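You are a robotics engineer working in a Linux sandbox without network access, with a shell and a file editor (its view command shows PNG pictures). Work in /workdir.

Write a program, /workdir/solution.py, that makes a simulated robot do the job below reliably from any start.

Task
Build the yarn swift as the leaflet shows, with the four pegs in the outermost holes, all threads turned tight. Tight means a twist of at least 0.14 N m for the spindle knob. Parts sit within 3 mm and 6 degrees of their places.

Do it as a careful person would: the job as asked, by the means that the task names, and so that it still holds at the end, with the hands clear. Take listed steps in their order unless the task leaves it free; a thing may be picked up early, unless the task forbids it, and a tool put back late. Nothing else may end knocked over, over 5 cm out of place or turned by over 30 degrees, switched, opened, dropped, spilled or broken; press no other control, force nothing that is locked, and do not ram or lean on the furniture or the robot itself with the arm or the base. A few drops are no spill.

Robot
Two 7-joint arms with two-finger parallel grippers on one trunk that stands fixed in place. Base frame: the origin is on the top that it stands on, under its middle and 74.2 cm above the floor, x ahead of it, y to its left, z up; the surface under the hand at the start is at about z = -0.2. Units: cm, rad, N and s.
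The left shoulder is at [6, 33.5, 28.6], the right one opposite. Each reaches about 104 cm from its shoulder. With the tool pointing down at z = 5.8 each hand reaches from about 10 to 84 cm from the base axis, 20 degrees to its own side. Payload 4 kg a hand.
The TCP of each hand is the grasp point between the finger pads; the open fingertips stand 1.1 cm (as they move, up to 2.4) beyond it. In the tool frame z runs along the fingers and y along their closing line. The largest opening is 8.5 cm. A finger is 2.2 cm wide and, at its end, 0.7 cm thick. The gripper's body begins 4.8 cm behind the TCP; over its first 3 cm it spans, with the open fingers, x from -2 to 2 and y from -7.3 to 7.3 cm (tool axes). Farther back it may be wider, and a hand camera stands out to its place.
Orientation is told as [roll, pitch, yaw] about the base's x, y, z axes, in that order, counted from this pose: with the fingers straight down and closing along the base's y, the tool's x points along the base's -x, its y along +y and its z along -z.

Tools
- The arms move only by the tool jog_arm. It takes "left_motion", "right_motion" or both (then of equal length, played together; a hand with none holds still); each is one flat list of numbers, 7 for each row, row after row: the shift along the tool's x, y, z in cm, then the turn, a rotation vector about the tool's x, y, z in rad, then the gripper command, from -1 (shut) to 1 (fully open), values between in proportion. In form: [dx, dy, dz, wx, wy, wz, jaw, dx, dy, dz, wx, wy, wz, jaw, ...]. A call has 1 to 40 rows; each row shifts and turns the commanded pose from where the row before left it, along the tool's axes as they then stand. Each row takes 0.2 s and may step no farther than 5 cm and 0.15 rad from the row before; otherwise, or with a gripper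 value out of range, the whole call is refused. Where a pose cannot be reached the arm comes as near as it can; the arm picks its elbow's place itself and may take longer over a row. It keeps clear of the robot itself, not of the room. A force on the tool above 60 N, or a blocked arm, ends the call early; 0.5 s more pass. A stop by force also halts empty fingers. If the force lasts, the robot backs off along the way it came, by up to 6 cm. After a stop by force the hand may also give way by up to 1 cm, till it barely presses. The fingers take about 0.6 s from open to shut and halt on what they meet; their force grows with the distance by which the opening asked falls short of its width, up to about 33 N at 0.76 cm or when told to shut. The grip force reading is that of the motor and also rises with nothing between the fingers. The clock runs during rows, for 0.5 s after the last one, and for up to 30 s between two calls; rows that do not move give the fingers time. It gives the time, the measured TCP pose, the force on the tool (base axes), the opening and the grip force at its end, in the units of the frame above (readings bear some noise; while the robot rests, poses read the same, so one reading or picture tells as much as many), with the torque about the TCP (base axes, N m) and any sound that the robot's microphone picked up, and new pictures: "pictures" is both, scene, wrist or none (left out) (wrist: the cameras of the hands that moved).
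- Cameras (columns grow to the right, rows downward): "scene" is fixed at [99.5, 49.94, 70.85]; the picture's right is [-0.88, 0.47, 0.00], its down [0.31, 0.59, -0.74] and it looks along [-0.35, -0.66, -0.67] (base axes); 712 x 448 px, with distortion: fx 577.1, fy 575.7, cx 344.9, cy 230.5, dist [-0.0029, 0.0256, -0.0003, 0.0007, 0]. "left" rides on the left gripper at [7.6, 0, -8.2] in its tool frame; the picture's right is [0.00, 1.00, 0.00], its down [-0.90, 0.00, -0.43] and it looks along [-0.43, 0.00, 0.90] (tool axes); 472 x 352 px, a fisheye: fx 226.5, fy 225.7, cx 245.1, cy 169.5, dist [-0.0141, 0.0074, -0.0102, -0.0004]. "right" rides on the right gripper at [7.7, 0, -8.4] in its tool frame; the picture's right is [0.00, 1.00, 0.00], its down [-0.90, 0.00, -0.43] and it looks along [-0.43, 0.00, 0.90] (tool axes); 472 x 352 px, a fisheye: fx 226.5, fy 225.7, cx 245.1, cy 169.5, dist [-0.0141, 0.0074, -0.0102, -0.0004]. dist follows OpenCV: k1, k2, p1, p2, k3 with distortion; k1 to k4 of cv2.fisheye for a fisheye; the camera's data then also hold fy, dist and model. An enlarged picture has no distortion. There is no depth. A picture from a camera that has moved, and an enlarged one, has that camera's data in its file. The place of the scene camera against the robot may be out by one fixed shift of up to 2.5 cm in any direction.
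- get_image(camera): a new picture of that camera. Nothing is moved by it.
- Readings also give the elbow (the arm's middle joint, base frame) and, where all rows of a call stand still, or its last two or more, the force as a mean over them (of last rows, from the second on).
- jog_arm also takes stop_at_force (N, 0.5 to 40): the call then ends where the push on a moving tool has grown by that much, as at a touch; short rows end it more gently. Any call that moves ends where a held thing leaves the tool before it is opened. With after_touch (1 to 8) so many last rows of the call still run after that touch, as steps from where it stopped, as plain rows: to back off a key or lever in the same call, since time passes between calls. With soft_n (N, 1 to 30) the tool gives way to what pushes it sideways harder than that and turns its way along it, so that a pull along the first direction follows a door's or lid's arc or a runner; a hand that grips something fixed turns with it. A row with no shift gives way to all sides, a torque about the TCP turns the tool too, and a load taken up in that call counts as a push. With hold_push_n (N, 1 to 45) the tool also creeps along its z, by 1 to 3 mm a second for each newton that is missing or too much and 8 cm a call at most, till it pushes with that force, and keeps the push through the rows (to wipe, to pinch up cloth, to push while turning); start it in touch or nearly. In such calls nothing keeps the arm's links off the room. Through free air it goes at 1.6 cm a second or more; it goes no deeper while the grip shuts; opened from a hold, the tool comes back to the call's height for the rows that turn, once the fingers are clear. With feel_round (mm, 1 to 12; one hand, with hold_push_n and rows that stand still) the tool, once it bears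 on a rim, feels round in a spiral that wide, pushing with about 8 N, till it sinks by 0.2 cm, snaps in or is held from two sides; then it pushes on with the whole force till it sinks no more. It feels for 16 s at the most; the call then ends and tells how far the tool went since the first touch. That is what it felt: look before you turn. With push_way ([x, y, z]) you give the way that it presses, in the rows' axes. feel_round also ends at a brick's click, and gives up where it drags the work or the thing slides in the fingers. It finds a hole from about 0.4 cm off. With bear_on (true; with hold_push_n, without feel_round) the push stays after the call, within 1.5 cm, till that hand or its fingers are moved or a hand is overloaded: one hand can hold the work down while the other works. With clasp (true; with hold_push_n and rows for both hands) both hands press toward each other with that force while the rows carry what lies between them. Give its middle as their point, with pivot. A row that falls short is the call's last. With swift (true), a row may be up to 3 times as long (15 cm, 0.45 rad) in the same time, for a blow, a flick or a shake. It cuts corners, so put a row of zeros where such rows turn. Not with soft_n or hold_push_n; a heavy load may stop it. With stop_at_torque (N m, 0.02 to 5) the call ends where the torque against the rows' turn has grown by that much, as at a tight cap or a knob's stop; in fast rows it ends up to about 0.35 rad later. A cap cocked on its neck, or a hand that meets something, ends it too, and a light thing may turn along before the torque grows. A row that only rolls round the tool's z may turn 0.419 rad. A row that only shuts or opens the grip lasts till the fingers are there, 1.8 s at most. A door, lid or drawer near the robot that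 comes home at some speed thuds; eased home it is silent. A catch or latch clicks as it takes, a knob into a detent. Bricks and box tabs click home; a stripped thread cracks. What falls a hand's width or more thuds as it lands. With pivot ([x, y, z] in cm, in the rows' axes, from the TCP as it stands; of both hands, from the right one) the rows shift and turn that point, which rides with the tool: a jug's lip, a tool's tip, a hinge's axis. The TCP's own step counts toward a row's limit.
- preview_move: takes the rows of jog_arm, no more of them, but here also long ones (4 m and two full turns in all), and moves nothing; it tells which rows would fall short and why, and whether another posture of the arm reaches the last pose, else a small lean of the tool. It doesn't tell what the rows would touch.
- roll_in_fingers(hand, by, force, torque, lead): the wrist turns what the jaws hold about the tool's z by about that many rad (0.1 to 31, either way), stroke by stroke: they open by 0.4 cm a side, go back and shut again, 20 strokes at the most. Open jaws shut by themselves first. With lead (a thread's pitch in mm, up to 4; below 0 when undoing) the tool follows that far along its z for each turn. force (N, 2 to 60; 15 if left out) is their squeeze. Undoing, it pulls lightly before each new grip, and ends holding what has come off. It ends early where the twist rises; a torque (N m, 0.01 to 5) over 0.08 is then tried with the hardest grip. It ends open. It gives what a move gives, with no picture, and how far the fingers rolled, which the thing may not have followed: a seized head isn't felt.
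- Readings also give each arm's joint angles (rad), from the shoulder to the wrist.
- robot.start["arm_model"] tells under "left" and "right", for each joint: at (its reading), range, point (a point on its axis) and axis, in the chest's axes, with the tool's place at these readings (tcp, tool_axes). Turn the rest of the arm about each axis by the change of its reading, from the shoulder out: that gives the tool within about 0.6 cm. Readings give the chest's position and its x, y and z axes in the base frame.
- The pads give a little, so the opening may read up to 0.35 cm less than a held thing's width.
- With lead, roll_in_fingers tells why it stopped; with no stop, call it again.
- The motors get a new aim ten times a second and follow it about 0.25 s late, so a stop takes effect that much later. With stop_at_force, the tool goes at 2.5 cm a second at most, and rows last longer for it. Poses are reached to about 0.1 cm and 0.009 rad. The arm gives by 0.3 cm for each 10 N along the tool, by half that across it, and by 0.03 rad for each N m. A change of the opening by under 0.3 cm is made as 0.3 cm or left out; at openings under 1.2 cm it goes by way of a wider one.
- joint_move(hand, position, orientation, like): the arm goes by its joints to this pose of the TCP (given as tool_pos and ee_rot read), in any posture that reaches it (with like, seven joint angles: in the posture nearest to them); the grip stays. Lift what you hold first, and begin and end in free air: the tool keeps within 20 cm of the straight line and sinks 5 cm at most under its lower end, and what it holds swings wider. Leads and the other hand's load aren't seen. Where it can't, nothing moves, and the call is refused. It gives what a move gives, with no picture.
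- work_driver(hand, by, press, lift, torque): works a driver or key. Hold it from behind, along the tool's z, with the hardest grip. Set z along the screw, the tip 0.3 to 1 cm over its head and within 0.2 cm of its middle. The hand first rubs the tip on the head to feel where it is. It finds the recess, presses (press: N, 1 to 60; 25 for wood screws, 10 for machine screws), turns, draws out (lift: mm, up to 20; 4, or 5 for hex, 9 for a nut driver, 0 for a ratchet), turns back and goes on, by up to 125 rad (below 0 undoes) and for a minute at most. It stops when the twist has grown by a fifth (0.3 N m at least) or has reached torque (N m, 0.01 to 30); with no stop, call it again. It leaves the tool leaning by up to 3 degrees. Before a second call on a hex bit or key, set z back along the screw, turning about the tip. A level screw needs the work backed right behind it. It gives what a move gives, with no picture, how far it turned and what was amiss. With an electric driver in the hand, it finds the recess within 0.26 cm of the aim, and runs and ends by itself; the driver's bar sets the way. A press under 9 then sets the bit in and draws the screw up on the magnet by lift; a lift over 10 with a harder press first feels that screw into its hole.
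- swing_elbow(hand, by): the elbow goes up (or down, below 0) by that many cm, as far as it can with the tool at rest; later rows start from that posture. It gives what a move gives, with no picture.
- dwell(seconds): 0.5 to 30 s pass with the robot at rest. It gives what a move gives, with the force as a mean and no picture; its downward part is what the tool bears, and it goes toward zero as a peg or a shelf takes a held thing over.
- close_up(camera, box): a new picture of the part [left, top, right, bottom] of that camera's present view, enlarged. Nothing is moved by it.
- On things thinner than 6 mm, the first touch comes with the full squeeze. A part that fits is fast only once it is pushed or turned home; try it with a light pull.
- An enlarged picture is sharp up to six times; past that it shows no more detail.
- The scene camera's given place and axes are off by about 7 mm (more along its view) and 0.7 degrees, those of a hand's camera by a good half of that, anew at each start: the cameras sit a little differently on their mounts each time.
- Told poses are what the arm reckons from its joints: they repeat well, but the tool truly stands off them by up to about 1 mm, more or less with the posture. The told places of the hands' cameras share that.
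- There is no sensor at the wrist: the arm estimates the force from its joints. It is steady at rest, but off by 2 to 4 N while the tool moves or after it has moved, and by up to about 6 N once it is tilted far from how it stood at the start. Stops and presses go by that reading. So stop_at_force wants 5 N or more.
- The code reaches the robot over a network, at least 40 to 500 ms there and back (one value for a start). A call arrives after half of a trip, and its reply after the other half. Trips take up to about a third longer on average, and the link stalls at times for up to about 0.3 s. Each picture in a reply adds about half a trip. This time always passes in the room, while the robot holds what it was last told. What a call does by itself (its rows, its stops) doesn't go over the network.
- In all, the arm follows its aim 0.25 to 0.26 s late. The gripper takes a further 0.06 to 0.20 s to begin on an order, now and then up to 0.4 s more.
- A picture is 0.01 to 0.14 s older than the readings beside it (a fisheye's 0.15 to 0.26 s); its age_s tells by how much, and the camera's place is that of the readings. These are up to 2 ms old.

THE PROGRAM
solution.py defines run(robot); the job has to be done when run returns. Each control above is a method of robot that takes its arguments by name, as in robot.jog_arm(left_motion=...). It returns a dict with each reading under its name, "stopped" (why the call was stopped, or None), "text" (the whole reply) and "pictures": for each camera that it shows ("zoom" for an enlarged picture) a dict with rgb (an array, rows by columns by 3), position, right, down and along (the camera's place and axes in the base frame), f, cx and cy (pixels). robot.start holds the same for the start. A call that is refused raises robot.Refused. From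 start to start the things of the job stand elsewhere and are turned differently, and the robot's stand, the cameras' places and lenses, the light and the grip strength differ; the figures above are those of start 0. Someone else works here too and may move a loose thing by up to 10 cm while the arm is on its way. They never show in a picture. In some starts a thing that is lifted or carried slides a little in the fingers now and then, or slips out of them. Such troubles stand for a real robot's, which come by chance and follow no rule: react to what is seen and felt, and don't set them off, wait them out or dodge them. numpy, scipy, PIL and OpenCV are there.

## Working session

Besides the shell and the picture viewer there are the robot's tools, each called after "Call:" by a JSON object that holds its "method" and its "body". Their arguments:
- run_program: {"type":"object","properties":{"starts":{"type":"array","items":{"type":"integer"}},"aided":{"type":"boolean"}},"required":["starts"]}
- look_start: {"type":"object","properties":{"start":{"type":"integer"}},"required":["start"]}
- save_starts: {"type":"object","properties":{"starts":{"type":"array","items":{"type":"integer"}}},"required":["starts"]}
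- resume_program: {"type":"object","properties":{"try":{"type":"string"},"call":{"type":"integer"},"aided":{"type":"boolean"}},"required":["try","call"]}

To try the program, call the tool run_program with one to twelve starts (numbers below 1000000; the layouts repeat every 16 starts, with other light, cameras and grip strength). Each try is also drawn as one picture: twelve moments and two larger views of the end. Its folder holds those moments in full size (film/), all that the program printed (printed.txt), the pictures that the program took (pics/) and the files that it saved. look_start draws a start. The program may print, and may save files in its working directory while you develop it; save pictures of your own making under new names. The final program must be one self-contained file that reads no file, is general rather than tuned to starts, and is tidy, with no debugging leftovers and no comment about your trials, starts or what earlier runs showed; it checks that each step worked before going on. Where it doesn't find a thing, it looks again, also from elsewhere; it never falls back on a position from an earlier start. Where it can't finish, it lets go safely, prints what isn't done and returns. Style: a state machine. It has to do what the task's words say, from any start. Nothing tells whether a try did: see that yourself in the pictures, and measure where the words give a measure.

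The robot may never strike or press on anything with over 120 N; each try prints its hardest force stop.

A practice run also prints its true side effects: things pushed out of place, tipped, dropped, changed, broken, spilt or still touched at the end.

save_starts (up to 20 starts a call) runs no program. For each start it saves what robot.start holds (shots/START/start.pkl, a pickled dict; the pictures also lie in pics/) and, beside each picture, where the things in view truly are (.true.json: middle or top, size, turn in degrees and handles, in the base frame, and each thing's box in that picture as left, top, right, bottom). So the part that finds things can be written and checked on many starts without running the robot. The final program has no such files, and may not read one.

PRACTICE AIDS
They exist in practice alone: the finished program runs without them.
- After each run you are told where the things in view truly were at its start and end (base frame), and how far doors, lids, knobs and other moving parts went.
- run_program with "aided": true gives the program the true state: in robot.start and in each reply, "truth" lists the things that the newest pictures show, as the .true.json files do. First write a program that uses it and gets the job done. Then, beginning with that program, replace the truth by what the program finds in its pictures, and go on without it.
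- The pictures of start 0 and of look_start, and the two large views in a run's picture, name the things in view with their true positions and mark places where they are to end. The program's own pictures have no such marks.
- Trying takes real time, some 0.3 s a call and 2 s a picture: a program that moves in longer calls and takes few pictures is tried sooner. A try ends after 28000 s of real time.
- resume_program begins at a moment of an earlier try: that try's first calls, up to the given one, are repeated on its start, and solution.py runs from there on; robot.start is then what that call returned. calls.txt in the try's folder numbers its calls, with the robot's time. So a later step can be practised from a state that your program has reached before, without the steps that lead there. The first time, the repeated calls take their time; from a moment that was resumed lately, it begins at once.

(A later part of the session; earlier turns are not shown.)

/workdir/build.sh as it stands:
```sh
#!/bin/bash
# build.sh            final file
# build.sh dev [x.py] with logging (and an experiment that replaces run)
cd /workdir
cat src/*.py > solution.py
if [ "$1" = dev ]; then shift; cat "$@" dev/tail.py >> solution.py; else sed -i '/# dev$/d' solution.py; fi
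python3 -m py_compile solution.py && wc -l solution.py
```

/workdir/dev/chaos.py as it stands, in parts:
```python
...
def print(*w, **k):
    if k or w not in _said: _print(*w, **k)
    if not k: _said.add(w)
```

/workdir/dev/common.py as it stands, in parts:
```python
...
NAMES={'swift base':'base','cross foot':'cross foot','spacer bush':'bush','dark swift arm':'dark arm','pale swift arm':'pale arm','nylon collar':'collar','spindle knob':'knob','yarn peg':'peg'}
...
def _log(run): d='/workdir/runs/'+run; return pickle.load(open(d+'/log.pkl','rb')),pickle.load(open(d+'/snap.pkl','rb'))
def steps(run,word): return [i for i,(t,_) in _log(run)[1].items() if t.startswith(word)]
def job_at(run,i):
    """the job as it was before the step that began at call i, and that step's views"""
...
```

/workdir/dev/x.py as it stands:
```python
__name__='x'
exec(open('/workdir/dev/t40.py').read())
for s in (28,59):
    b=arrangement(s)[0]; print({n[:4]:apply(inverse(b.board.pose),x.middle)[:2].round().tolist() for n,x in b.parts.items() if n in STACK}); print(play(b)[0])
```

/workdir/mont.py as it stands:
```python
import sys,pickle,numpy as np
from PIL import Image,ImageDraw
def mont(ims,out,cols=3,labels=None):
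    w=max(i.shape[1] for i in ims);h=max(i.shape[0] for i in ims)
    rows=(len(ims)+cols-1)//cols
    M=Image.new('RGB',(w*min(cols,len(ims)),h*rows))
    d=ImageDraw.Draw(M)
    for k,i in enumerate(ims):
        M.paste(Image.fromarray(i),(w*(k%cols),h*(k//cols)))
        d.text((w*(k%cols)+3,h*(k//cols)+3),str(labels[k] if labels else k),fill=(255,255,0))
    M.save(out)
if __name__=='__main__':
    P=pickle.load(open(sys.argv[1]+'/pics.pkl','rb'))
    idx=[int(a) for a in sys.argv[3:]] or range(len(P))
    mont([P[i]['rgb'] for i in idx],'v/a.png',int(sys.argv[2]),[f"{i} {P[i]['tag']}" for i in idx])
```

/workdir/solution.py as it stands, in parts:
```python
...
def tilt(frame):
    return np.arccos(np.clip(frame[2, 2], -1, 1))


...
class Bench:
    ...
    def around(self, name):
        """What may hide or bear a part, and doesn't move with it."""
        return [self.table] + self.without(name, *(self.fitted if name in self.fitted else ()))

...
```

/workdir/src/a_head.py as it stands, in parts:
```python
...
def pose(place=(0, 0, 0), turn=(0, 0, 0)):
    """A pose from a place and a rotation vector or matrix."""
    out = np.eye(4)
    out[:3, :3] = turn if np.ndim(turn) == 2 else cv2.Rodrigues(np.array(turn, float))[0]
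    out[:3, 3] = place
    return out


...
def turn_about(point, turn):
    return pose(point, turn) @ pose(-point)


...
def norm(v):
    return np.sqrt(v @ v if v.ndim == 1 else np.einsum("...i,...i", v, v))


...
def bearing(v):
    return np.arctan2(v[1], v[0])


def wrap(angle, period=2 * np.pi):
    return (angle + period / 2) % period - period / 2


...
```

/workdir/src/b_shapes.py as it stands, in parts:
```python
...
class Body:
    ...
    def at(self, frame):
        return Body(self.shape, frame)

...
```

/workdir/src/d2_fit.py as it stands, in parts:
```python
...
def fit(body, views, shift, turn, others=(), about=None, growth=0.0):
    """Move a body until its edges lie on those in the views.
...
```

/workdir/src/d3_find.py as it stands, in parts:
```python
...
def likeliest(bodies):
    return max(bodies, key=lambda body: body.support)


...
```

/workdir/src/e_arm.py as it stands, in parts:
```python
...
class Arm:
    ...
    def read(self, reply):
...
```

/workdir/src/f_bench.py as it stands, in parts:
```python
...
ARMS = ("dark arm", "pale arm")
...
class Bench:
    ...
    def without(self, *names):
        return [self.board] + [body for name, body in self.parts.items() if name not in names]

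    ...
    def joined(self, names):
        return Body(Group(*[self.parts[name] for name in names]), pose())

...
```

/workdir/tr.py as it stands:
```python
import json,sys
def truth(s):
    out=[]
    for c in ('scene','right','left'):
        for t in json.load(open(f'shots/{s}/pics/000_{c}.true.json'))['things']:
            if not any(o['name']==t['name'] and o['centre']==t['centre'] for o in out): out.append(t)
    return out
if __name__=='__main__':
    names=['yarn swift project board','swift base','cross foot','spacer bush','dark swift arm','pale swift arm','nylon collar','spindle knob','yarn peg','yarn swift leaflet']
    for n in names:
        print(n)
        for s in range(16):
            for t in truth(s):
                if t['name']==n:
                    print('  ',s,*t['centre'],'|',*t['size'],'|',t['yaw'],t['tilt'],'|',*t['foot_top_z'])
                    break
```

```bash
cd /workdir && ./build.sh
for r in 402 321 407 408; do echo $r $(grep -c "enter peg" runs/054_start$r/notes.txt) $(grep -A2 "enter peg" runs/054_start$r/notes.txt | grep ^load | cut -d']' -f1); done; sed -n '/devise knob/,$p' runs/054_start409/notes.txt | grep -v "^notch" | cut -c1-130 | awk '/^stroke/{s=$0;next} /^torque/{print s,$0;next} {print}' | head -75
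```

```text
2052 solution.py
402 4 load [-0.011 0.032 -0.011 load [ 0.007 -0.008 -0.025 load [-0.028 -0.025 0.002 load [-0.002 -0.033 0.019
321 4 load [ 0.034 0.009 -0.013 load [-0.1 -0.02 0.211 load [ 0.049 -0.006 -0.049 load [-0.02 -0.007 -0.026
407 4 load [ 0.032 -0.034 0.03 load [-0.005 -0.028 0.021 load [ 0.045 0.037 -0.004 load [ 0.01 0.015 -0.022
408 4 load [-0.016 0.029 -0.016 load [ 0.02 0.014 -0.001 load [ 0.016 -0.023 0.022 load [ 0.056 -0.038 0.047
== 248 devise knob
plan knob 0 left True 0.0 [52.067 -7.521  3.421] [38.891  4.091 10.9  ]
== 248 reach knob
reach [-0.097  0.007  0.   ] 0.52
== 253 grip knob
== 257 align knob
load [0.065 0.008 0.114] [ 0.003  0.014 -0.   ] 0.46
load [ 0.146 -0.005  0.048] [ 0.003  0.018 -0.   ] 0.44
load [ 0.117 -0.002  0.07 ] [ 0.006  0.019 -0.   ] 0.45
host [-0.     0.     0.422] [ 0.    -0.     0.008] 0.42
tip [-0.016  0.016 -0.016]
== 261 enter knob
enter depth 0.56 [-0.047  0.006] [ 0.1 -0.4  0.1]
== 264 screw_on knob
stroke -2.33 -1.62 [ 0.105 -0.038  0.522] 3.28 torque 0.02
stroke 1.56 1.53 [ 0.015 -0.048 -0.028] 3.23 torque 0.02
stroke 0.91 1.0 [ 0.045 -0.008  0.032] 3.2 torque 0.02
stroke -1.36 -0.84 [-0.055 -0.088 -0.068] 3.2 torque 0.03
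stroke -1.87 -1.27 [-0.045 -0.038  0.032] 3.2 torque 0.01
stroke -2.38 -1.7 [ 0.015 -0.028  0.032] 3.2 torque -0.03
stroke 0.81 0.9 [-0.055 -0.038  0.002] 3.2 torque 0.03
stroke 0.13 0.35 [ 0.005 -0.048  0.002] 3.2 torque 0.02
stroke -2.29 -1.62 [-0.025 -0.038 -0.058] 3.2 torque 0.02
stroke 1.46 1.42 [0.105 0.022 0.002] 3.28 torque 0.02
stroke -2.29 -1.63 [-0.105 -0.068 -0.068] 3.28 torque 0.01
stroke 1.77 1.68 [ 0.045 -0.038  0.042] 3.33 torque 0.02
stroke -2.39 -1.71 [-0.055 -0.068 -0.148] 3.33 torque 0.02
stroke -2.4 -1.73 [ 0.035 -0.088 -0.158] 3.33 torque 0.02
stroke 1.08 1.11 [ 0.125 -0.058 -0.028] 3.33 torque 0.05
stroke -2.41 -1.74 [ 0.025 -0.078 -0.108] 3.33 torque 0.0
stroke -1.62 -1.1 [ 0.165 -0.198 -0.398] 3.23 torque 0.45
stroke -1.72 -1.18 [ 0.045 -0.128 -0.078] 3.28 torque 0.4
swift dark arm [38.943  4.095  0.459] -9.3 0.17
swift base [38.71   3.988  0.459] -10.5 0.36
== 409 check knob
host [ 0.01  -0.274 -0.23 ] [-0.    -0.    -0.048] 0.16
SETBACK its seat isn't where it was
== 413 recover knob
== 413 choose knob
swift dark arm [38.806  4.038  0.459] -9.6 0.18
swift base [38.684  3.98   0.459] -0.1 0.36
bore -1 1.01
bore -1 1.01
bore -1 1.0
bore 1 1.0
inspect knob [38.71   3.988  9.342] 0.0 -> [38.916  4.037  9.733] 0.01 0.47
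== 421 devise knob
plan knob -0.18 left False 0.1 [47.684  3.891  7.952] [47.526  2.303  7.952]
== 421 turn_cross knob
SETBACK the fingers didn't get down to it
== 424 recover knob
== 424 choose knob
swift dark arm [38.845  3.925  0.459] -9.6 0.17
swift base [38.809  4.064  0.459] -0.7 0.35
bore -1 1.01
bore -1 1.03
bore 1 1.02
bore -1 1.0
inspect knob [38.916  4.037  9.733] 0.0 -> [38.911  4.036  9.81 ] 0.01 0.44
== 433 devise knob
plan knob -0.19 left False 0.1 [47.809  3.975  7.952] [47.63   2.276  7.952]
== 433 turn_cross knob
SETBACK the fingers didn't get down to it
== 436 recover knob
== 436 choose knob
swift dark arm [38.834  4.01   0.459] -11.0 0.17
swift base [38.792  4.076  0.459] 0.1 0.39
bore -1 1.01
bore -1 1.02
bore 1 1.01
bore -1 0.99
inspect knob [38.911  4.036  9.81 ] 0.0 -> [38.939  4.017  9.81 ] 0.01 0.43
== 445 devise knob
plan knob -0.19 left False 0.1 [47.792  3.987  7.952] [47.616  2.303  7.952]
== 445 turn_cross knob
```

View /workdir/runs/054_start410/film.png

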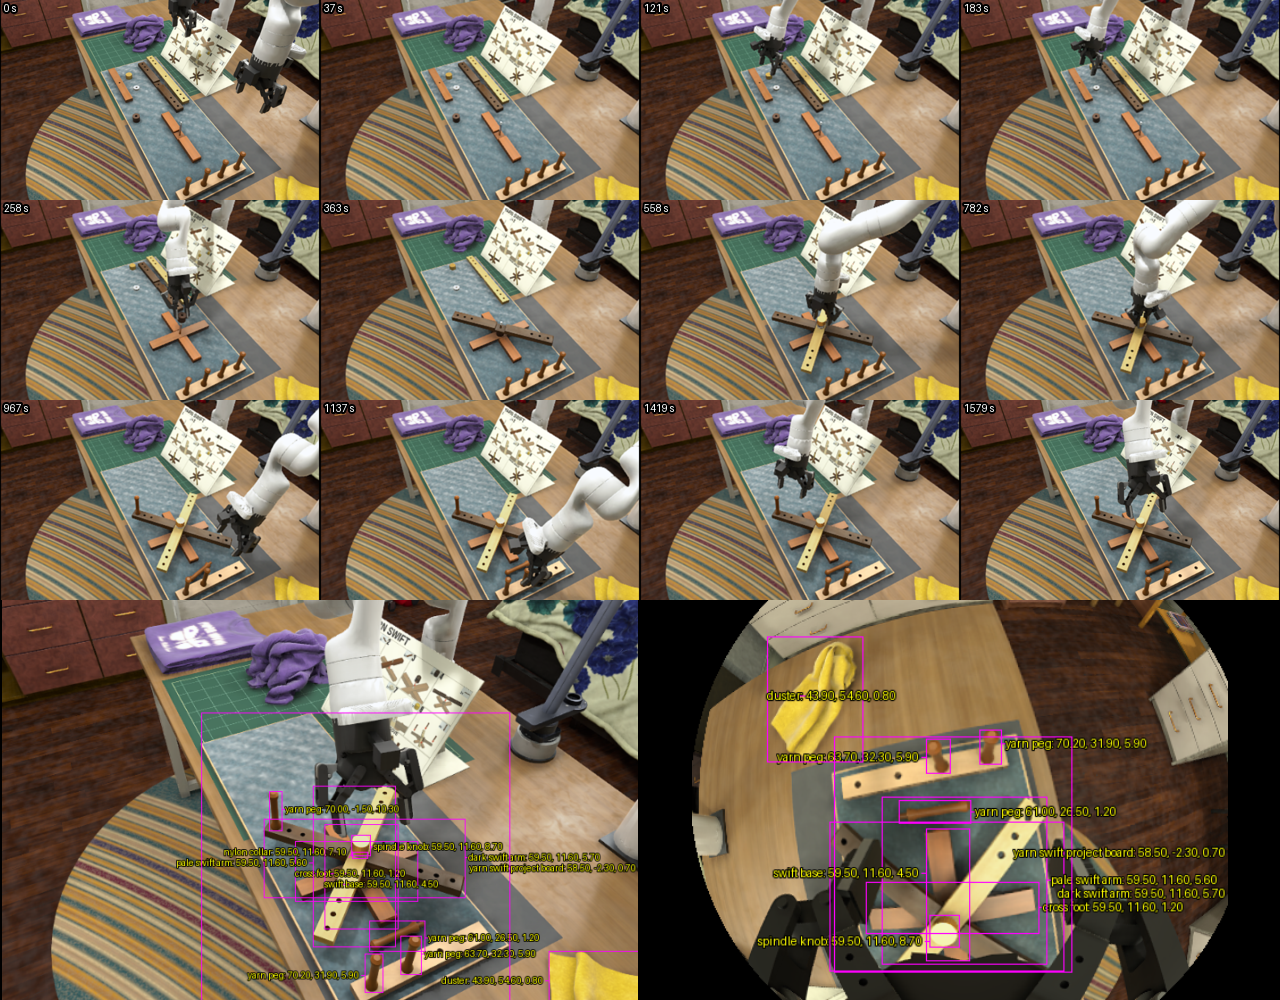

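```bash
cd /workdir && grep -v "^notch\|^bore" runs/054_start409/notes.txt | grep "calib\|^\[\|swift\|^host\|inspect" | head -42 | cut -c1-140; echo; for d in runs/054_* runs/053_* runs/036_start105 runs/026_start57 runs/023_start9 runs/015_start41; do echo $d; grep calib $d/notes.txt | cut -c1-110; done
```

```text
[(0.11, 0.33), (0.11, 0.33), (0.08, 0.26), (0.09, 0.28)]
calib 752 [-0.015 -0.263  0.65 ] [-5.227 -0.946  1.579] 0.8368563558260483 0.030625600075971704
calib 470 [0.294 0.436 0.955] [-3.822 -6.801 10.749] 0.7411687277798497 0.04548954581685294
[(0.16, 0.45), (0.1, 0.28), (0.1, 0.28), (0.1, 0.28)]
inspect pale arm [ 54.852 -28.449   1.582] 0.46 -> [ 54.784 -28.421   1.679] 0.04 0.43
inspect dark arm [ 60.052 -23.292   1.453] 0.42 -> [ 59.96  -23.31    1.642] 0.08 0.38
inspect base [38.865  3.964  5.323] 0.49 -> [38.859  3.928  4.949] 0.0 0.45
inspect cross foot [ 80.114 -20.736   1.538] 0.44 -> [ 80.075 -20.71    1.7  ] 0.06 0.49
inspect collar [56.047  1.129  1.158] 0.31 -> [55.91   1.121  1.051] 0.01 0.49
inspect bush [ 65.889 -17.221   2.067] 0.43 -> [ 65.832 -17.241   1.956] 0.03 0.43
inspect knob [52.124 -7.57   1.78 ] 0.35 -> [52.097 -7.6    1.637] 0.02 0.54
swift base [38.873  3.929  0.459] 0.0 0.4
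inspect cross foot [ 80.075 -20.71    1.765] 0.0 -> [ 80.074 -20.696   1.778] 0.07 0.47
host [0.017 0.002 0.057] [-0.     0.    -0.003] 0.43
host [-0.009  0.112  0.436] [-0.  0. -0.] 0.38
swift base [38.901  3.959  0.459] -0.0 0.44
inspect bush [ 65.832 -17.241   2.156] 0.0 -> [ 65.797 -17.239   1.91 ] 0.03 0.43
host [0.039 0.036 0.132] [-0.    -0.    -0.001] 0.51
host [-0.009  0.185  0.188] [0. 0. 0.] 0.4
swift base [38.921  4.135  0.459] 0.1 0.43
inspect collar [55.91   1.121  1.277] 0.0 -> [55.932  1.157  1.153] 0.05 0.43
swift base [38.901  4.087  0.459] -0.1 0.46
inspect dark arm [ 59.96  -23.31    1.765] 0.0 -> [ 60.032 -23.26    1.531] 0.01 0.42
host [-0.031  0.002  0.12 ] [-0.    -0.    -0.002] 0.45
host [-0.008  0.003  0.118] [-0. -0.  0.] 0.5
swift dark arm [38.884  4.08   0.459] -0.1 0.33
swift base [38.874  4.09   0.459] -0.0 0.46
inspect pale arm [ 54.784 -28.421   1.765] 0.0 -> [ 54.815 -28.472   1.69 ] 0.05 0.44
host [0.111 0.    0.126] [-0.    -0.    -0.003] 0.44
host [0.098 0.003 0.138] [-0.    -0.    -0.003] 0.42
host [0.014 0.036 0.107] [-0.    -0.    -0.001] 0.33
swift dark arm [38.965  4.126  0.459] -0.3 0.31
swift base [38.932  4.119  0.459] 0.1 0.44
inspect collar [56.765 -5.896  1.277] 0.0 -> [56.739 -5.771  1.127] 0.09 0.43
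host [-0.041 -0.061  0.091] [-0.  0.  0.] 0.37
host [0.003 0.005 0.066] [-0.     0.    -0.004] 0.51
swift dark arm [38.931  4.124  0.459] -0.0 0.33
swift base [38.891  4.091  0.459] -0.0 0.42
inspect knob [52.097 -7.6    1.863] 0.0 -> [52.067 -7.521  1.581] 0.06 0.6
host [-0.     0.     0.422] [ 0.    -0.     0.008] 0.42
swift dark arm [38.943  4.095  0.459] -9.3 0.17
swift base [38.71   3.988  0.459] -10.5 0.36

runs/054_start321
calib 696 [-0.3   -0.529 -0.265] [-11.116  -1.14   -2.089] 0.16014122122253802 0.03256807096332359
calib 644 [ 0.074  0.21  -0.585] [-2.407 -5.111  0.069] 0.1679890856147061 0.027032759634662895
runs/054_start402
calib 534 [-0.152 -0.583  1.023] [-2.673  0.674  3.113] 0.17941178262866392 0.03219543253757351
calib 593 [ 0.192 -0.238  0.245] [ 3.957  0.212 -1.071] 0.12447658820869036 0.029983541680362435
runs/054_start407
calib 879 [-0.231 -0.19   0.041] [-5.768 -2.231  1.727] 0.6278139087400048 0.024295982597671628
calib 692 [ 0.272  0.142 -0.639] [-3.877  0.279 -3.879] 0.690128073510777 0.024005276672054876
runs/054_start408
calib 947 [ 0.014 -0.297 -0.196] [-5.45  -4.914  0.92 ] -0.14945895363397382 0.03242584648950442
calib 803 [ 0.079 -0.134 -0.86 ] [ 5.399  1.272 -0.601] 0.027482522462979622 0.027721927347027275
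runs/054_start409
calib 752 [-0.015 -0.263  0.65 ] [-5.227 -0.946  1.579] 0.8368563558260483 0.030625600075971704
calib 470 [0.294 0.436 0.955] [-3.822 -6.801 10.749] 0.7411687277798497 0.04548954581685294
runs/054_start410
calib 849 [-0.153 -0.55   0.291] [ 0.229 -2.931 -3.65 ] 0.11817215092913155 0.028387689785397185
calib 555 [ 0.283 -0.249 -0.306] [-2.003 -2.732  6.506] 0.3656481500251023 0.03581718516335286
runs/053_start402
calib 539 [-0.158 -0.593  0.983] [-2.376  0.748  2.533] 0.13785660728281884 0.030898291634862574
calib 582 [ 0.193 -0.262  0.204] [ 3.438  0.664 -2.198] 0.09981653355211263 0.027319586454348954
runs/036_start105
calib 1059 [ 0.323  0.04  -0.027] [ 1.187 -7.876  4.739] 0.7320947134980338 0.02461464720958695
calib 586 [ 0.011 -0.106  0.63 ] [ 4.318 -2.024  6.927] 0.8511117952311427 0.0268896173341453
runs/026_start57
calib 947 [0.032 0.091 0.214] [-1.507  0.922 -2.697] 0.7502548513968632 0.032844358661446194
calib 652 [-0.144  0.149  0.047] [ 0.214  0.107 10.005] 0.831063236511885 0.0568221115103984
runs/023_start9
calib 954 [ 0.469 -0.423  0.573] [ 3.524 -0.172 -3.856] 0.7834819772346311 0.025354801928440196
calib 636 [ 0.027  0.459 -0.397] [1.415 0.73  5.96 ] 0.7867838414809414 0.019817518979636295
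runs/015_start41
```

```bash
cd /workdir && sed -n 1,190p src/f_bench.py
```

```text
# ---------------------------------------------------------------- the bench

# The leaflet: height of each part's seat on the spindle (at scale 1) and its turn against the base.
STACK = {"cross foot": (0.0, np.pi / 2), "bush": (2.0, 0), "dark arm": (4.8, np.pi / 4),
         "pale arm": (4.8, 3 * np.pi / 4), "collar": (6.8, 0), "knob": (8.0, 0)}
PEGS = ("peg 1", "peg 2", "peg 3", "peg 4")
ARMS = ("dark arm", "pale arm")
ROOM = (4.0, 2.4, 1.2)
ROOM_TO_TURN_OVER = ROOM + (11.0,)


def kind_of(name):
    return "peg" if name in PEGS else name


class Relief:
    """Heights of all that is on the board.

    Slopes stand for the leaflet behind it and for things beyond its ends; `spare` sets them back.
    """

    CELL = 0.2
    CORNER = np.array([-80, -50])

    def __init__(self, board, bodies, spare=(0, 0)):
        self.frame, self.widened = inverse(board.pose), {}
        x, y = np.meshgrid(*[np.arange(low, -low, self.CELL, dtype=np.float32) for low in self.CORNER])
        behind = np.sign(self.frame[1, 3]) * y - board.shape.half[1] - 2.5 - spare[1]
        beyond = np.abs(x) - board.shape.half[0] - 6 - spare[0]
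        self.heights = np.float32(np.maximum(np.clip(2.3 * behind, 0, 29), np.clip(beyond, 0, 15)) - 0.9)
        skins = [apply(self.frame, solid.skin) for body in bodies for solid in body.solids()]
        for skin in sorted(skins, key=lambda points: points[:, 2].max()):
            cv2.fillConvexPoly(self.heights, cv2.convexHull(self.cells(skin)), skin[:, 2].max())

    def cells(self, points):
        cells = np.round((points[:, :2] - self.CORNER) / self.CELL).astype(np.int32)
        return np.clip(cells, 0, np.int32(self.heights.shape[::-1]) - 1)

    def lift(self, points, beside, above):
        """How far the points must rise to be that far beside or above everything."""
        if beside not in self.widened:
            size = 2 * round(beside / self.CELL) + 1
            self.widened[beside] = cv2.dilate(self.heights, cv2.getStructuringElement(cv2.MORPH_ELLIPSE, (size, size)))
        points = apply(self.frame, points)
        cols, rows = self.cells(points).T
        return np.max(self.widened[beside][rows, cols] + above - points[:, 2])


class Bench:
    """What is known of the board and the parts. `fitted` names those that are built in."""

    def __init__(self, board, scale):
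        self.board, self.scale, self.kit = board, scale, kit(scale)
        self.table = Body(Block(scale, 200, 200, -20, -1), board.pose)
        self.parts, self.fitted = {}, ["base"]

    @property
    def axis(self):
        return self.parts["base"].place

    @property
    def cross(self):
        """The fitted parts that turn round the spindle."""
        return [name for name in self.fitted if name in ARMS + PEGS]

    def without(self, *names):
        return [self.board] + [body for name, body in self.parts.items() if name not in names]

    def around(self, name):
        """What may hide or bear a part, and doesn't move with it."""
        return [self.table] + self.without(name, *(self.fitted if name in self.fitted else ()))

    def relief(self, name=None):
        """The relief, if need be without a part. Where that lies off the board, the table is clear."""
        if name not in self.parts:
            return Relief(self.board, self.without())
        frame = inverse(self.board.pose)
        x, y, _ = apply(frame, self.parts[name].middle)
        out = np.array([abs(x), y * np.sign(frame[1, 3])]) - self.board.shape.half[:2]
        return Relief(self.board, self.without(name), np.maximum(out + 2, 0))

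    def ground_under(self, points):
        """The points of the table, the felt or the rack that lie under these."""
        local = apply(inverse(self.board.pose), points)
        local[..., 2] = -self.scale
        for block in self.board.shape.bodies:
            over = np.all(np.abs(local - block.middle)[..., :2] < block.shape.half[:2], axis=-1)
            local[..., 2] = np.where(over, block.shape.top, local[..., 2])
        return apply(self.board.pose, local)

    def ground(self, name, middle, *half_size):
        """A grid of the points on which a part may rest."""
        seat = self.scale * STACK[name][0] if name in self.cross[:2] else 0
        return self.ground_under(grid(pose(middle, self.board.pose[:3, :3]), *half_size, 0.25)) + seat * Z

    def is_rack(self, name, body):
        """Whether what looks like a part is only the rack, which bears nothing but pegs."""
        return name not in PEGS and self.ground_under(body.middle)[2] > self.board.place[2] + 1

    def settled(self, body):
        """A part that seems nearly level is level, and one nearly on the ground is on it."""
        up = body.pose[:3, 2]
        if abs(up[2]) < 0.99:
            return body
        body = body.turned(swing(up, np.sign(up[2]) * Z))
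        sink = self.ground_under(body.middle)[2] - body.skin[:, 2].min()
        return body.at(shifted(body.pose, sink * (abs(sink) < 0.3) * Z))

    def joined(self, names):
        return Body(Group(*[self.parts[name] for name in names]), pose())

    def displace(self, names, motion):
        for name in names:
            self.parts[name] = self.parts[name].at(motion @ self.parts[name].pose)

    def with_cross_turned(self, angle):
        bench = copy(self)
        bench.parts = dict(self.parts)
        bench.displace(self.cross, turn_about(self.axis, angle * Z))
        return bench

    def turn_home(self):
        """The angle by which the cross has to turn to stand as in the leaflet."""
        return wrap(rotvec(self.as_in_leaflet("dark arm").pose @ inverse(self.parts["dark arm"].pose))[2], np.pi)

    def under_cross(self, name):
        cross = Relief(self.board, [self.parts[part] for part in self.cross], (99, 99))
        return cross.lift(self.parts[name].skin, 1.0, 0) > 2.5

    def host(self, name, seat):
        """What a part's seat belongs to: an arm for a peg, else the swift as far as it is built."""
        if name in PEGS:
            return self.joined([min(ARMS, key=lambda arm: self.parts[arm].distance(seat[None, :3, 3])[0])])
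        return self.joined([other for other in self.fitted if other != name])

    def rack_places(self):
        return [self.board.pose @ pose(self.scale * np.array([37.25, y, 2])) for y in (10.5, 3.5, -3.5, -10.5)]

    def seats(self, name):
        """The poses in which a part may be fitted; of the pegs' holes, the farthest from the rack first."""
        if name in PEGS:
            holes = [self.parts[arm].pose @ pose(self.scale * np.array([x, 0, 2])) for arm in ARMS for x in (18, -18)]
            taken = [self.parts[peg].place for peg in PEGS if peg in self.fitted and peg != name]
            holes = [hole for hole in holes if all(norm(hole[:3, 3] - place) > 8 for place in taken)]
            return sorted(holes, key=lambda hole: hole[:3, 3] @ self.board.pose[:3, 0])
        if name == "pale arm":
            return [self.parts["dark arm"].pose @ pose(turn=np.pi / 2 * Z)]
        return [self.as_in_leaflet(name).pose]

    def as_in_leaflet(self, name):
        height, turn = STACK[name]
        return Body(self.kit[name], self.parts["base"].pose @ pose(self.scale * height * Z, turn * Z))

    def in_the_way(self, name):
        """Loose parts that lie where this one goes, or so near that they could not be gripped afterwards."""
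        if not isinstance(self.kit[kind_of(name)], Bar):
            return []
        seated = self.as_in_leaflet(name)
        relief, room = Relief(self.board, [seated], (99, 99)), 3.4 + 0.7 * STACK[name][0]
        return [other for other in STACK if other != name and other not in self.fitted and
                max(relief.lift(self.parts[other].skin, 2.2, 0) * (name == "cross foot"),
                    relief.lift(self.parts[other].place[None], room, 0)) > 1]

    def lay_bys(self, name):
        """Poses on free felt between the arms: first upright, then lying in various directions."""
        shape, board = self.kit[kind_of(name)], self.board
        spots = grid(board.pose, *(board.shape.half[:2] - (10, 3.5)), 1).reshape(-1, 3)
        spots = spots[np.argsort(norm(spots - (board.place[0] - 2, 0, 0)))]
        yaws = np.arange(0, 2 * np.pi, np.pi / 4) + bearing(board.pose[:3, 0])
        if isinstance(shape, Bar):
            attitudes = [(0, yaw) for yaw in yaws[:4]]
        else:
            attitudes = [(0, 0)] * (name not in PEGS) + [(np.pi / 2, yaw) for yaw in yaws]
        swift = [self.as_in_leaflet(bar) for bar in ("cross foot",) + ARMS * (name in ("collar", "knob"))]
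        relief, later = self.relief(name), Relief(board, swift, (99, 99))

        def first_free(spots):
            for (roll, yaw), room in product(attitudes, ROOM_TO_TURN_OVER if name == "knob" else ROOM):
                body = resting(shape, pose(turn=yaw * Z)[:3, :3] @ pose(turn=roll * X)[:3, :3])
                skin = body.skin
                for spot in spots:
                    if relief.lift(skin + spot, room, 0) < 0.1 and later.lift(skin + spot, 2.2 * len(swift), 0) < 0.1:
                        yield shifted(body.pose, spot)
                        break

        beyond_cross = spots[norm(spots - self.axis) > 23] if name == "pale arm" else ()
        return list(first_free(beyond_cross)) or list(first_free(spots))


# ---------------------------------------------------------------- planning
```

```bash
cd /workdir && cat > dev/t60.py <<'E'
exec(open('/workdir/dev/common.py').read())
def note(*w): pass
def motion(bench,names,views,dz,dt):
    body, others, axis = bench.joined(names), bench.without(*names), pose(bench.axis)
    hub=pose(bench.parts[names[0]].place+Z)
    yaws = np.linspace(-0.72, 0.72, 17) if len(names) > 1 else np.linspace(-1.53, 1.53, 35)
    best = likeliest(fit(body.at(turn_about(axis[:3, 3], yaw * Z)), views, (0.6, 0.6, dz), (dt,dt,0.05), others, hub) for yaw in yaws)
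    return fit(best, views, (0.2, 0.2, dz), (dt/2,dt/2,0.02), others, best.pose @ hub),hub
for run in sys.argv[1:]:
    try: idx=[i for i in steps(run,'choose') if 'pale arm' in _log(run)[1][i][1]['fitted']]
    except Exception as e: print(run,e); continue
    for i in idx[1:6:1 if '409' in run else 2]:
        j,V=job_at(run,i); b=j.bench; T={NAMES.get(t['name']):t for t in V[0].truth}; out=[]
        if 'dark arm' not in T: continue
        for dz,dt in((0,0),(.2,0),(.2,.02)):
            f,hub=motion(b,list(ARMS),V[:2],dz,dt); yaw=np.degrees(wrap(bearing((f.pose@b.parts['dark arm'].pose)[:3,0])-np.radians(T['dark arm']['yaw']),np.pi))
            out.append('%.2f %5.1f %.2f'%(f.support,yaw,norm(((f.pose@hub)[:3,3]-T['dark arm']['centre'])[:2])))
        print(run,i,len(b.fitted),'tilt',T['dark arm']['tilt'],'|',' | '.join(out),flush=True)
E
export OMP_NUM_THREADS=1 OPENBLAS_NUM_THREADS=1; python3 dev/t60.py 054_start409 054_start408 054_start410 054_start407 048_start69 048_start75 > /tmp/a.txt 2>&1 & python3 dev/t60.py 054_start402 054_start321 048_start66 048_start67 036_start105 036_start76 036_start88 > /tmp/b.txt 2>&1; wait; cat /tmp/a.txt /tmp/b.txt; cat runs/03[56]_*/notes.txt runs/04[3-8]_*/notes.txt runs/05[34]_*/notes.txt | grep "^swift dark" | awk '{n++; if($NF<0.255)k++} END{print n,k}'
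```

```text
054_start409 240 6 tilt 0 | 0.33  -0.6 0.04 | 0.38  -0.6 0.06 | 0.39  -0.6 0.06
054_start409 413 6 tilt 0 | 0.18  -0.2 0.20 | 0.43   0.0 0.09 | 0.43   0.0 0.09
054_start409 424 6 tilt 0 | 0.17  -0.2 0.09 | 0.47  -0.3 0.05 | 0.49  -0.3 0.04
054_start409 436 6 tilt 0 | 0.17   0.4 0.11 | 0.46   0.4 0.03 | 0.48   0.4 0.03
054_start409 448 6 tilt 0 | 0.17  -0.4 0.12 | 0.47  -0.4 0.01 | 0.48  -0.4 0.01
054_start408 259 5 tilt 0 | 0.45  -0.1 0.23 | 0.51  -0.1 0.22 | 0.53  -0.2 0.22
054_start408 338 6 tilt 0 | 0.42  -0.1 0.20 | 0.49  -0.1 0.21 | 0.49  -0.1 0.21
054_start408 507 8 tilt 0 | 0.50   0.1 0.10 | 0.60   0.1 0.11 | 0.61   0.1 0.10
054_start410 231 6 tilt 0 | 0.38  -0.0 0.06 | 0.54  -0.0 0.08 | 0.54  -0.0 0.07
054_start410 400 7 tilt 0 | 0.60   0.3 0.11 | 0.61   0.3 0.11 | 0.62   0.3 0.11
054_start410 445 8 tilt 0 | 0.51   0.2 0.09 | 0.57   0.2 0.10 | 0.57   0.2 0.10
054_start407 247 6 tilt 0 | 0.43  -0.2 0.07 | 0.46  -0.2 0.06 | 0.46  -0.2 0.06
054_start407 431 8 tilt 0 | 0.57   0.3 0.08 | 0.59   0.3 0.08 | 0.59   0.3 0.08
054_start407 489 10 tilt 0 | 0.53   0.3 0.10 | 0.55   0.3 0.10 | 0.56   0.3 0.10
048_start69 376 6 tilt 180 | 0.37  -0.2 0.03 | 0.37  -0.2 0.03 | 0.45  -0.1 0.08
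048_start69 551 7 tilt 180 | 0.37  -0.3 0.06 | 0.38  -0.3 0.06 | 0.47  -0.3 0.01
048_start69 609 9 tilt 180 | 0.40   0.8 0.09 | 0.41   0.8 0.09 | 0.46   0.8 0.04
048_start75 333 6 tilt 0 | 0.47   0.0 0.08 | 0.47   0.1 0.08 | 0.50   0.1 0.08
048_start75 493 8 tilt 0 | 0.37   0.1 0.12 | 0.42   0.1 0.14 | 0.45   0.1 0.15
048_start75 551 10 tilt 0 | 0.35  -0.1 0.14 | 0.38  -0.1 0.15 | 0.42  -0.1 0.16
054_start402 272 6 tilt 0 | 0.46  -0.3 0.02 | 0.46  -0.3 0.02 | 0.47  -0.4 0.02
054_start402 439 8 tilt 0 | 0.41  -0.3 0.07 | 0.43  -0.3 0.06 | 0.45  -0.4 0.06
054_start402 497 10 tilt 0 | 0.42  -0.1 0.07 | 0.43  -0.1 0.06 | 0.45  -0.1 0.06
054_start321 228 6 tilt 0 | 0.43  -0.2 0.09 | 0.46  -0.2 0.10 | 0.46  -0.2 0.09
054_start321 399 7 tilt 0 | 0.41   0.4 0.11 | 0.41   0.4 0.10 | 0.42   0.4 0.11
054_start321 458 9 tilt 0 | 0.40   0.3 0.14 | 0.44   0.3 0.15 | 0.46   0.3 0.14
048_start66 404 6 tilt 0 | 0.48   0.3 0.09 | 0.48   0.3 0.09 | 0.48   0.3 0.09
048_start66 587 8 tilt 0 | 0.50   0.2 0.11 | 0.50   0.3 0.11 | 0.50   0.2 0.11
048_start66 645 10 tilt 0 | 0.48   0.3 0.12 | 0.47   0.3 0.13 | 0.47   0.2 0.13
048_start67 310 6 tilt 0 | 0.60  -0.2 0.04 | 0.61  -0.2 0.04 | 0.63  -0.2 0.04
048_start67 459 7 tilt 0 | 0.51  -0.3 0.06 | 0.57  -0.3 0.07 | 0.59  -0.3 0.07
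048_start67 517 9 tilt 0 | 0.53  -0.3 0.07 | 0.63  -0.3 0.07 | 0.63  -0.3 0.07
036_start105 236 6 tilt 0 | 0.43  -0.1 0.16 | 0.49  -0.1 0.17 | 0.49  -0.1 0.17
036_start105 406 8 tilt 0 | 0.43   0.4 0.12 | 0.48   0.4 0.13 | 0.48   0.4 0.13
036_start105 482 10 tilt 0 | 0.39   0.1 0.12 | 0.40   0.1 0.13 | 0.41   0.1 0.15
036_start76 317 6 tilt 0 | 0.39   0.6 0.06 | 0.42   0.7 0.06 | 0.43   0.7 0.06
036_start76 453 8 tilt 0 | 0.38  -0.1 0.07 | 0.42  -0.1 0.08 | 0.42  -0.1 0.08
036_start76 511 10 tilt 0 | 0.38   0.3 0.06 | 0.43   0.3 0.07 | 0.43   0.3 0.07
036_start88 235 6 tilt 0 | 0.54  -0.1 0.09 | 0.56  -0.1 0.09 | 0.59  -0.1 0.09
036_start88 429 7 tilt 0 | 0.47   0.2 0.13 | 0.51   0.2 0.14 | 0.51   0.2 0.14
036_start88 487 9 tilt 0 | 0.44   0.2 0.15 | 0.47   0.2 0.15 | 0.50   0.2 0.15
425 22
```

```bash
cd /workdir && grep -c "def right_side_up" runs/048_start69/solution.py; diff <(sed -n '/^def right_side_up/,/^def rolls/p' runs/048_start69/solution.py) <(sed -n '/^def right_side_up/,/^def rolls/p' src/d3_find.py); grep -B3 "inspect dark" runs/048_start69/notes.txt | uniq | cut -c1-120; python3 - <<'E'
exec(open('/workdir/dev/common.py').read())
for i in steps('048_start69','choose'):
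    S=_log('048_start69')[1]; nxt=min(k for k in S if k>i)
    if 'dark arm' in S[nxt][0]:
        j,V=job_at('048_start69',i); k,_=job_at('048_start69',nxt); b=k.bench.parts['dark arm']
        print(i,'was',round(tilt(b.pose),1),'now',round(tilt(right_side_up(b,V[-2:],j.bench.around('dark arm')).pose),1),'true',[t['tilt'] for t in V[-1].truth if 'dark' in t['name']])
E
echo ---408; sed -n '/align collar/,/check collar/p' runs/054_start408/notes.txt | grep -v "^swift" | cut -c1-110 | head -48; echo ---410; sed -n '/SETBACK stopped/,$p' runs/054_start410/notes.txt | grep "inspect\|drag\|plan\|SETB" | head -14 | cut -c1-120
```

```text
1
notch [2.24 0.55 0.82 1.49]
notch [2.23 0.55 0.81 1.49]
notch [0.59 2.3  1.45 0.8 ]
inspect dark arm [ 54.426 -10.223   1.323] 0.43 -> [ 54.33  -10.225   1.336] 0.14 0.41
--
notch [2.22 0.57 0.81 1.42]
notch [0.6  2.23 1.43 0.77]
notch [2.23 0.57 0.81 1.42]
inspect dark arm [ 54.33  -10.225   1.428] 0.0 -> [ 54.371 -10.233   1.283] 0.07 0.4
--
notch [0.09 0.36 0.28 0.26]
notch []
inspect dark arm [ 54.371 -10.233   1.428] 0.0 -> [ 54.125 -11.231   2.012] 1.4 0.26
notch []
inspect dark arm [ 54.388 -10.478   2.195] 0.72 -> [ 54.344 -10.475   1.851] 1.59 0.34
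notch []
217 was 1.6 now 1.6 true [90]
---408
== 221 align collar
load [ 0.127  0.074 -0.07 ] [ 0.002 -0.022  0.001] 0.55
load [ 0.143  0.094 -0.148] [-0.001 -0.034 -0.001] 0.52
load [-0.16   0.086  0.057] [-0.004 -0.193 -0.002] 0.48
host [ 0.06  -0.091  0.151] [-0.     0.     0.001] 0.61
tip [-0.003  0.012 -0.002]
== 227 enter collar
enter depth 0.21 [0.043 0.028] [0.7 0.8 1.7]
load [ 0.035  0.018 -0.013] [-0.003  0.01  -0.002] 0.53
net depth 0.17
== 231 lift_off collar
== 232 align collar
load [-0.103 -0.006 -0.081] [-0.001 -0.113 -0.001] 0.53
load [-0.111  0.005 -0.038] [ 0.001 -0.109 -0.   ] 0.55
load [-0.102 -0.    -0.068] [-0.001 -0.113 -0.001] 0.52
host [ 0.046 -0.111  0.086] [-0.  0.  0.] 0.62
tip [ 0.008  0.019 -0.033]
== 236 enter collar
enter depth 0.03 [ 0.052 -0.009] [ 0.2 -0.3 -2.3]
load [ 0.012 -0.011  0.007] [0.001 0.001 0.001] 0.52
net depth 0.01
== 240 lift_off collar
== 241 align collar
load [ 0.003 -0.    -0.025] [ 0.001 -0.002  0.001] 0.53
load [ 0.01   0.033 -0.042] [-0.001 -0.005 -0.001] 0.51
load [-0.001  0.015 -0.023] [-0.001 -0.004 -0.001] 0.48
host [ 0.042 -0.099  0.233] [-0.     0.     0.001] 0.56
tip [-0.002  0.028 -0.023]
== 245 enter collar
enter depth 0.21 [0.004 0.013] [ 1.1  1.8 -1.8]
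load [ 0.319 -0.001 -0.066] [-0.001  0.243 -0.001] 0.59
net depth -0.11
== 249 lift_off collar
SETBACK it doesn't go on in this grip
== 250 recover collar
== 250 replan collar
== 254 lay_down collar
load [-0.235 -0.009 -0.017] [ 0.003 -0.253  0.002] 0.52
== 259 choose collar
inspect collar [56.953 -1.659  0.406] 0.0 -> [56.978 -1.411  0.6  ] 0.0 0.52
inspect collar [56.942 -1.364  1.051] 0.54 -> [56.956 -1.444  0.616] 0.01 0.62
== 290 devise collar
plan collar 0 left True 1.4 [56.956 -1.444  2.603] [60.155 15.64   8.948]
== 290 reach collar
reach [-0.046  0.027  0.   ] 0.54
== 295 grip collar
== 299 align collar
load [-0.021  0.088 -0.046] [ 0.004 -0.001  0.   ] 0.61
---410
SETBACK stopped in row 6 (left hand): the held thing left the tool; the commanded pose is now the measured one
inspect peg 2 [55.136 23.188  5.482] 0.0 -> [61.238 28.033  0.748] 1.58 0.52
inspect peg 2 [61.238 28.033  0.748] 0.52 -> [61.319 27.86   1.206] 1.59 0.49
== 458 drag peg 2
drag [ 0.089 -0.024 -0.742] [ 1.4 -0.8  1.1] [-0.276 -1.981  0.   ]
dragged [-0.091 -2.154 -0.792] [ 0.7 -0.3  4.8]
inspect peg 2 [61.319 27.86   1.206] 0.49 -> [60.975 25.395  1.149] 1.59 0.5
inspect peg 2 [60.975 25.395  1.149] 0.5 -> [60.924 25.389  0.834] 1.62 0.34
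inspect peg 2 [60.925 25.379  1.053] 0.4 -> [60.947 25.406  1.034] 1.59 0.37
== 483 drag peg 2
drag [ 0.041 -0.017 -0.57 ] [-0.1 -0.4 -0.2] [0.402 1.959 0.   ]
dragged [ 0.551  1.963 -0.62 ] [0.8 0.9 4.7]
inspect peg 2 [60.947 25.406  1.034] 0.37 -> [60.979 26.454  1.083] 1.59 0.35
inspect peg 2 [60.98  26.411  1.131] 0.36 -> [60.976 26.444  1.028] 1.59 0.42
```

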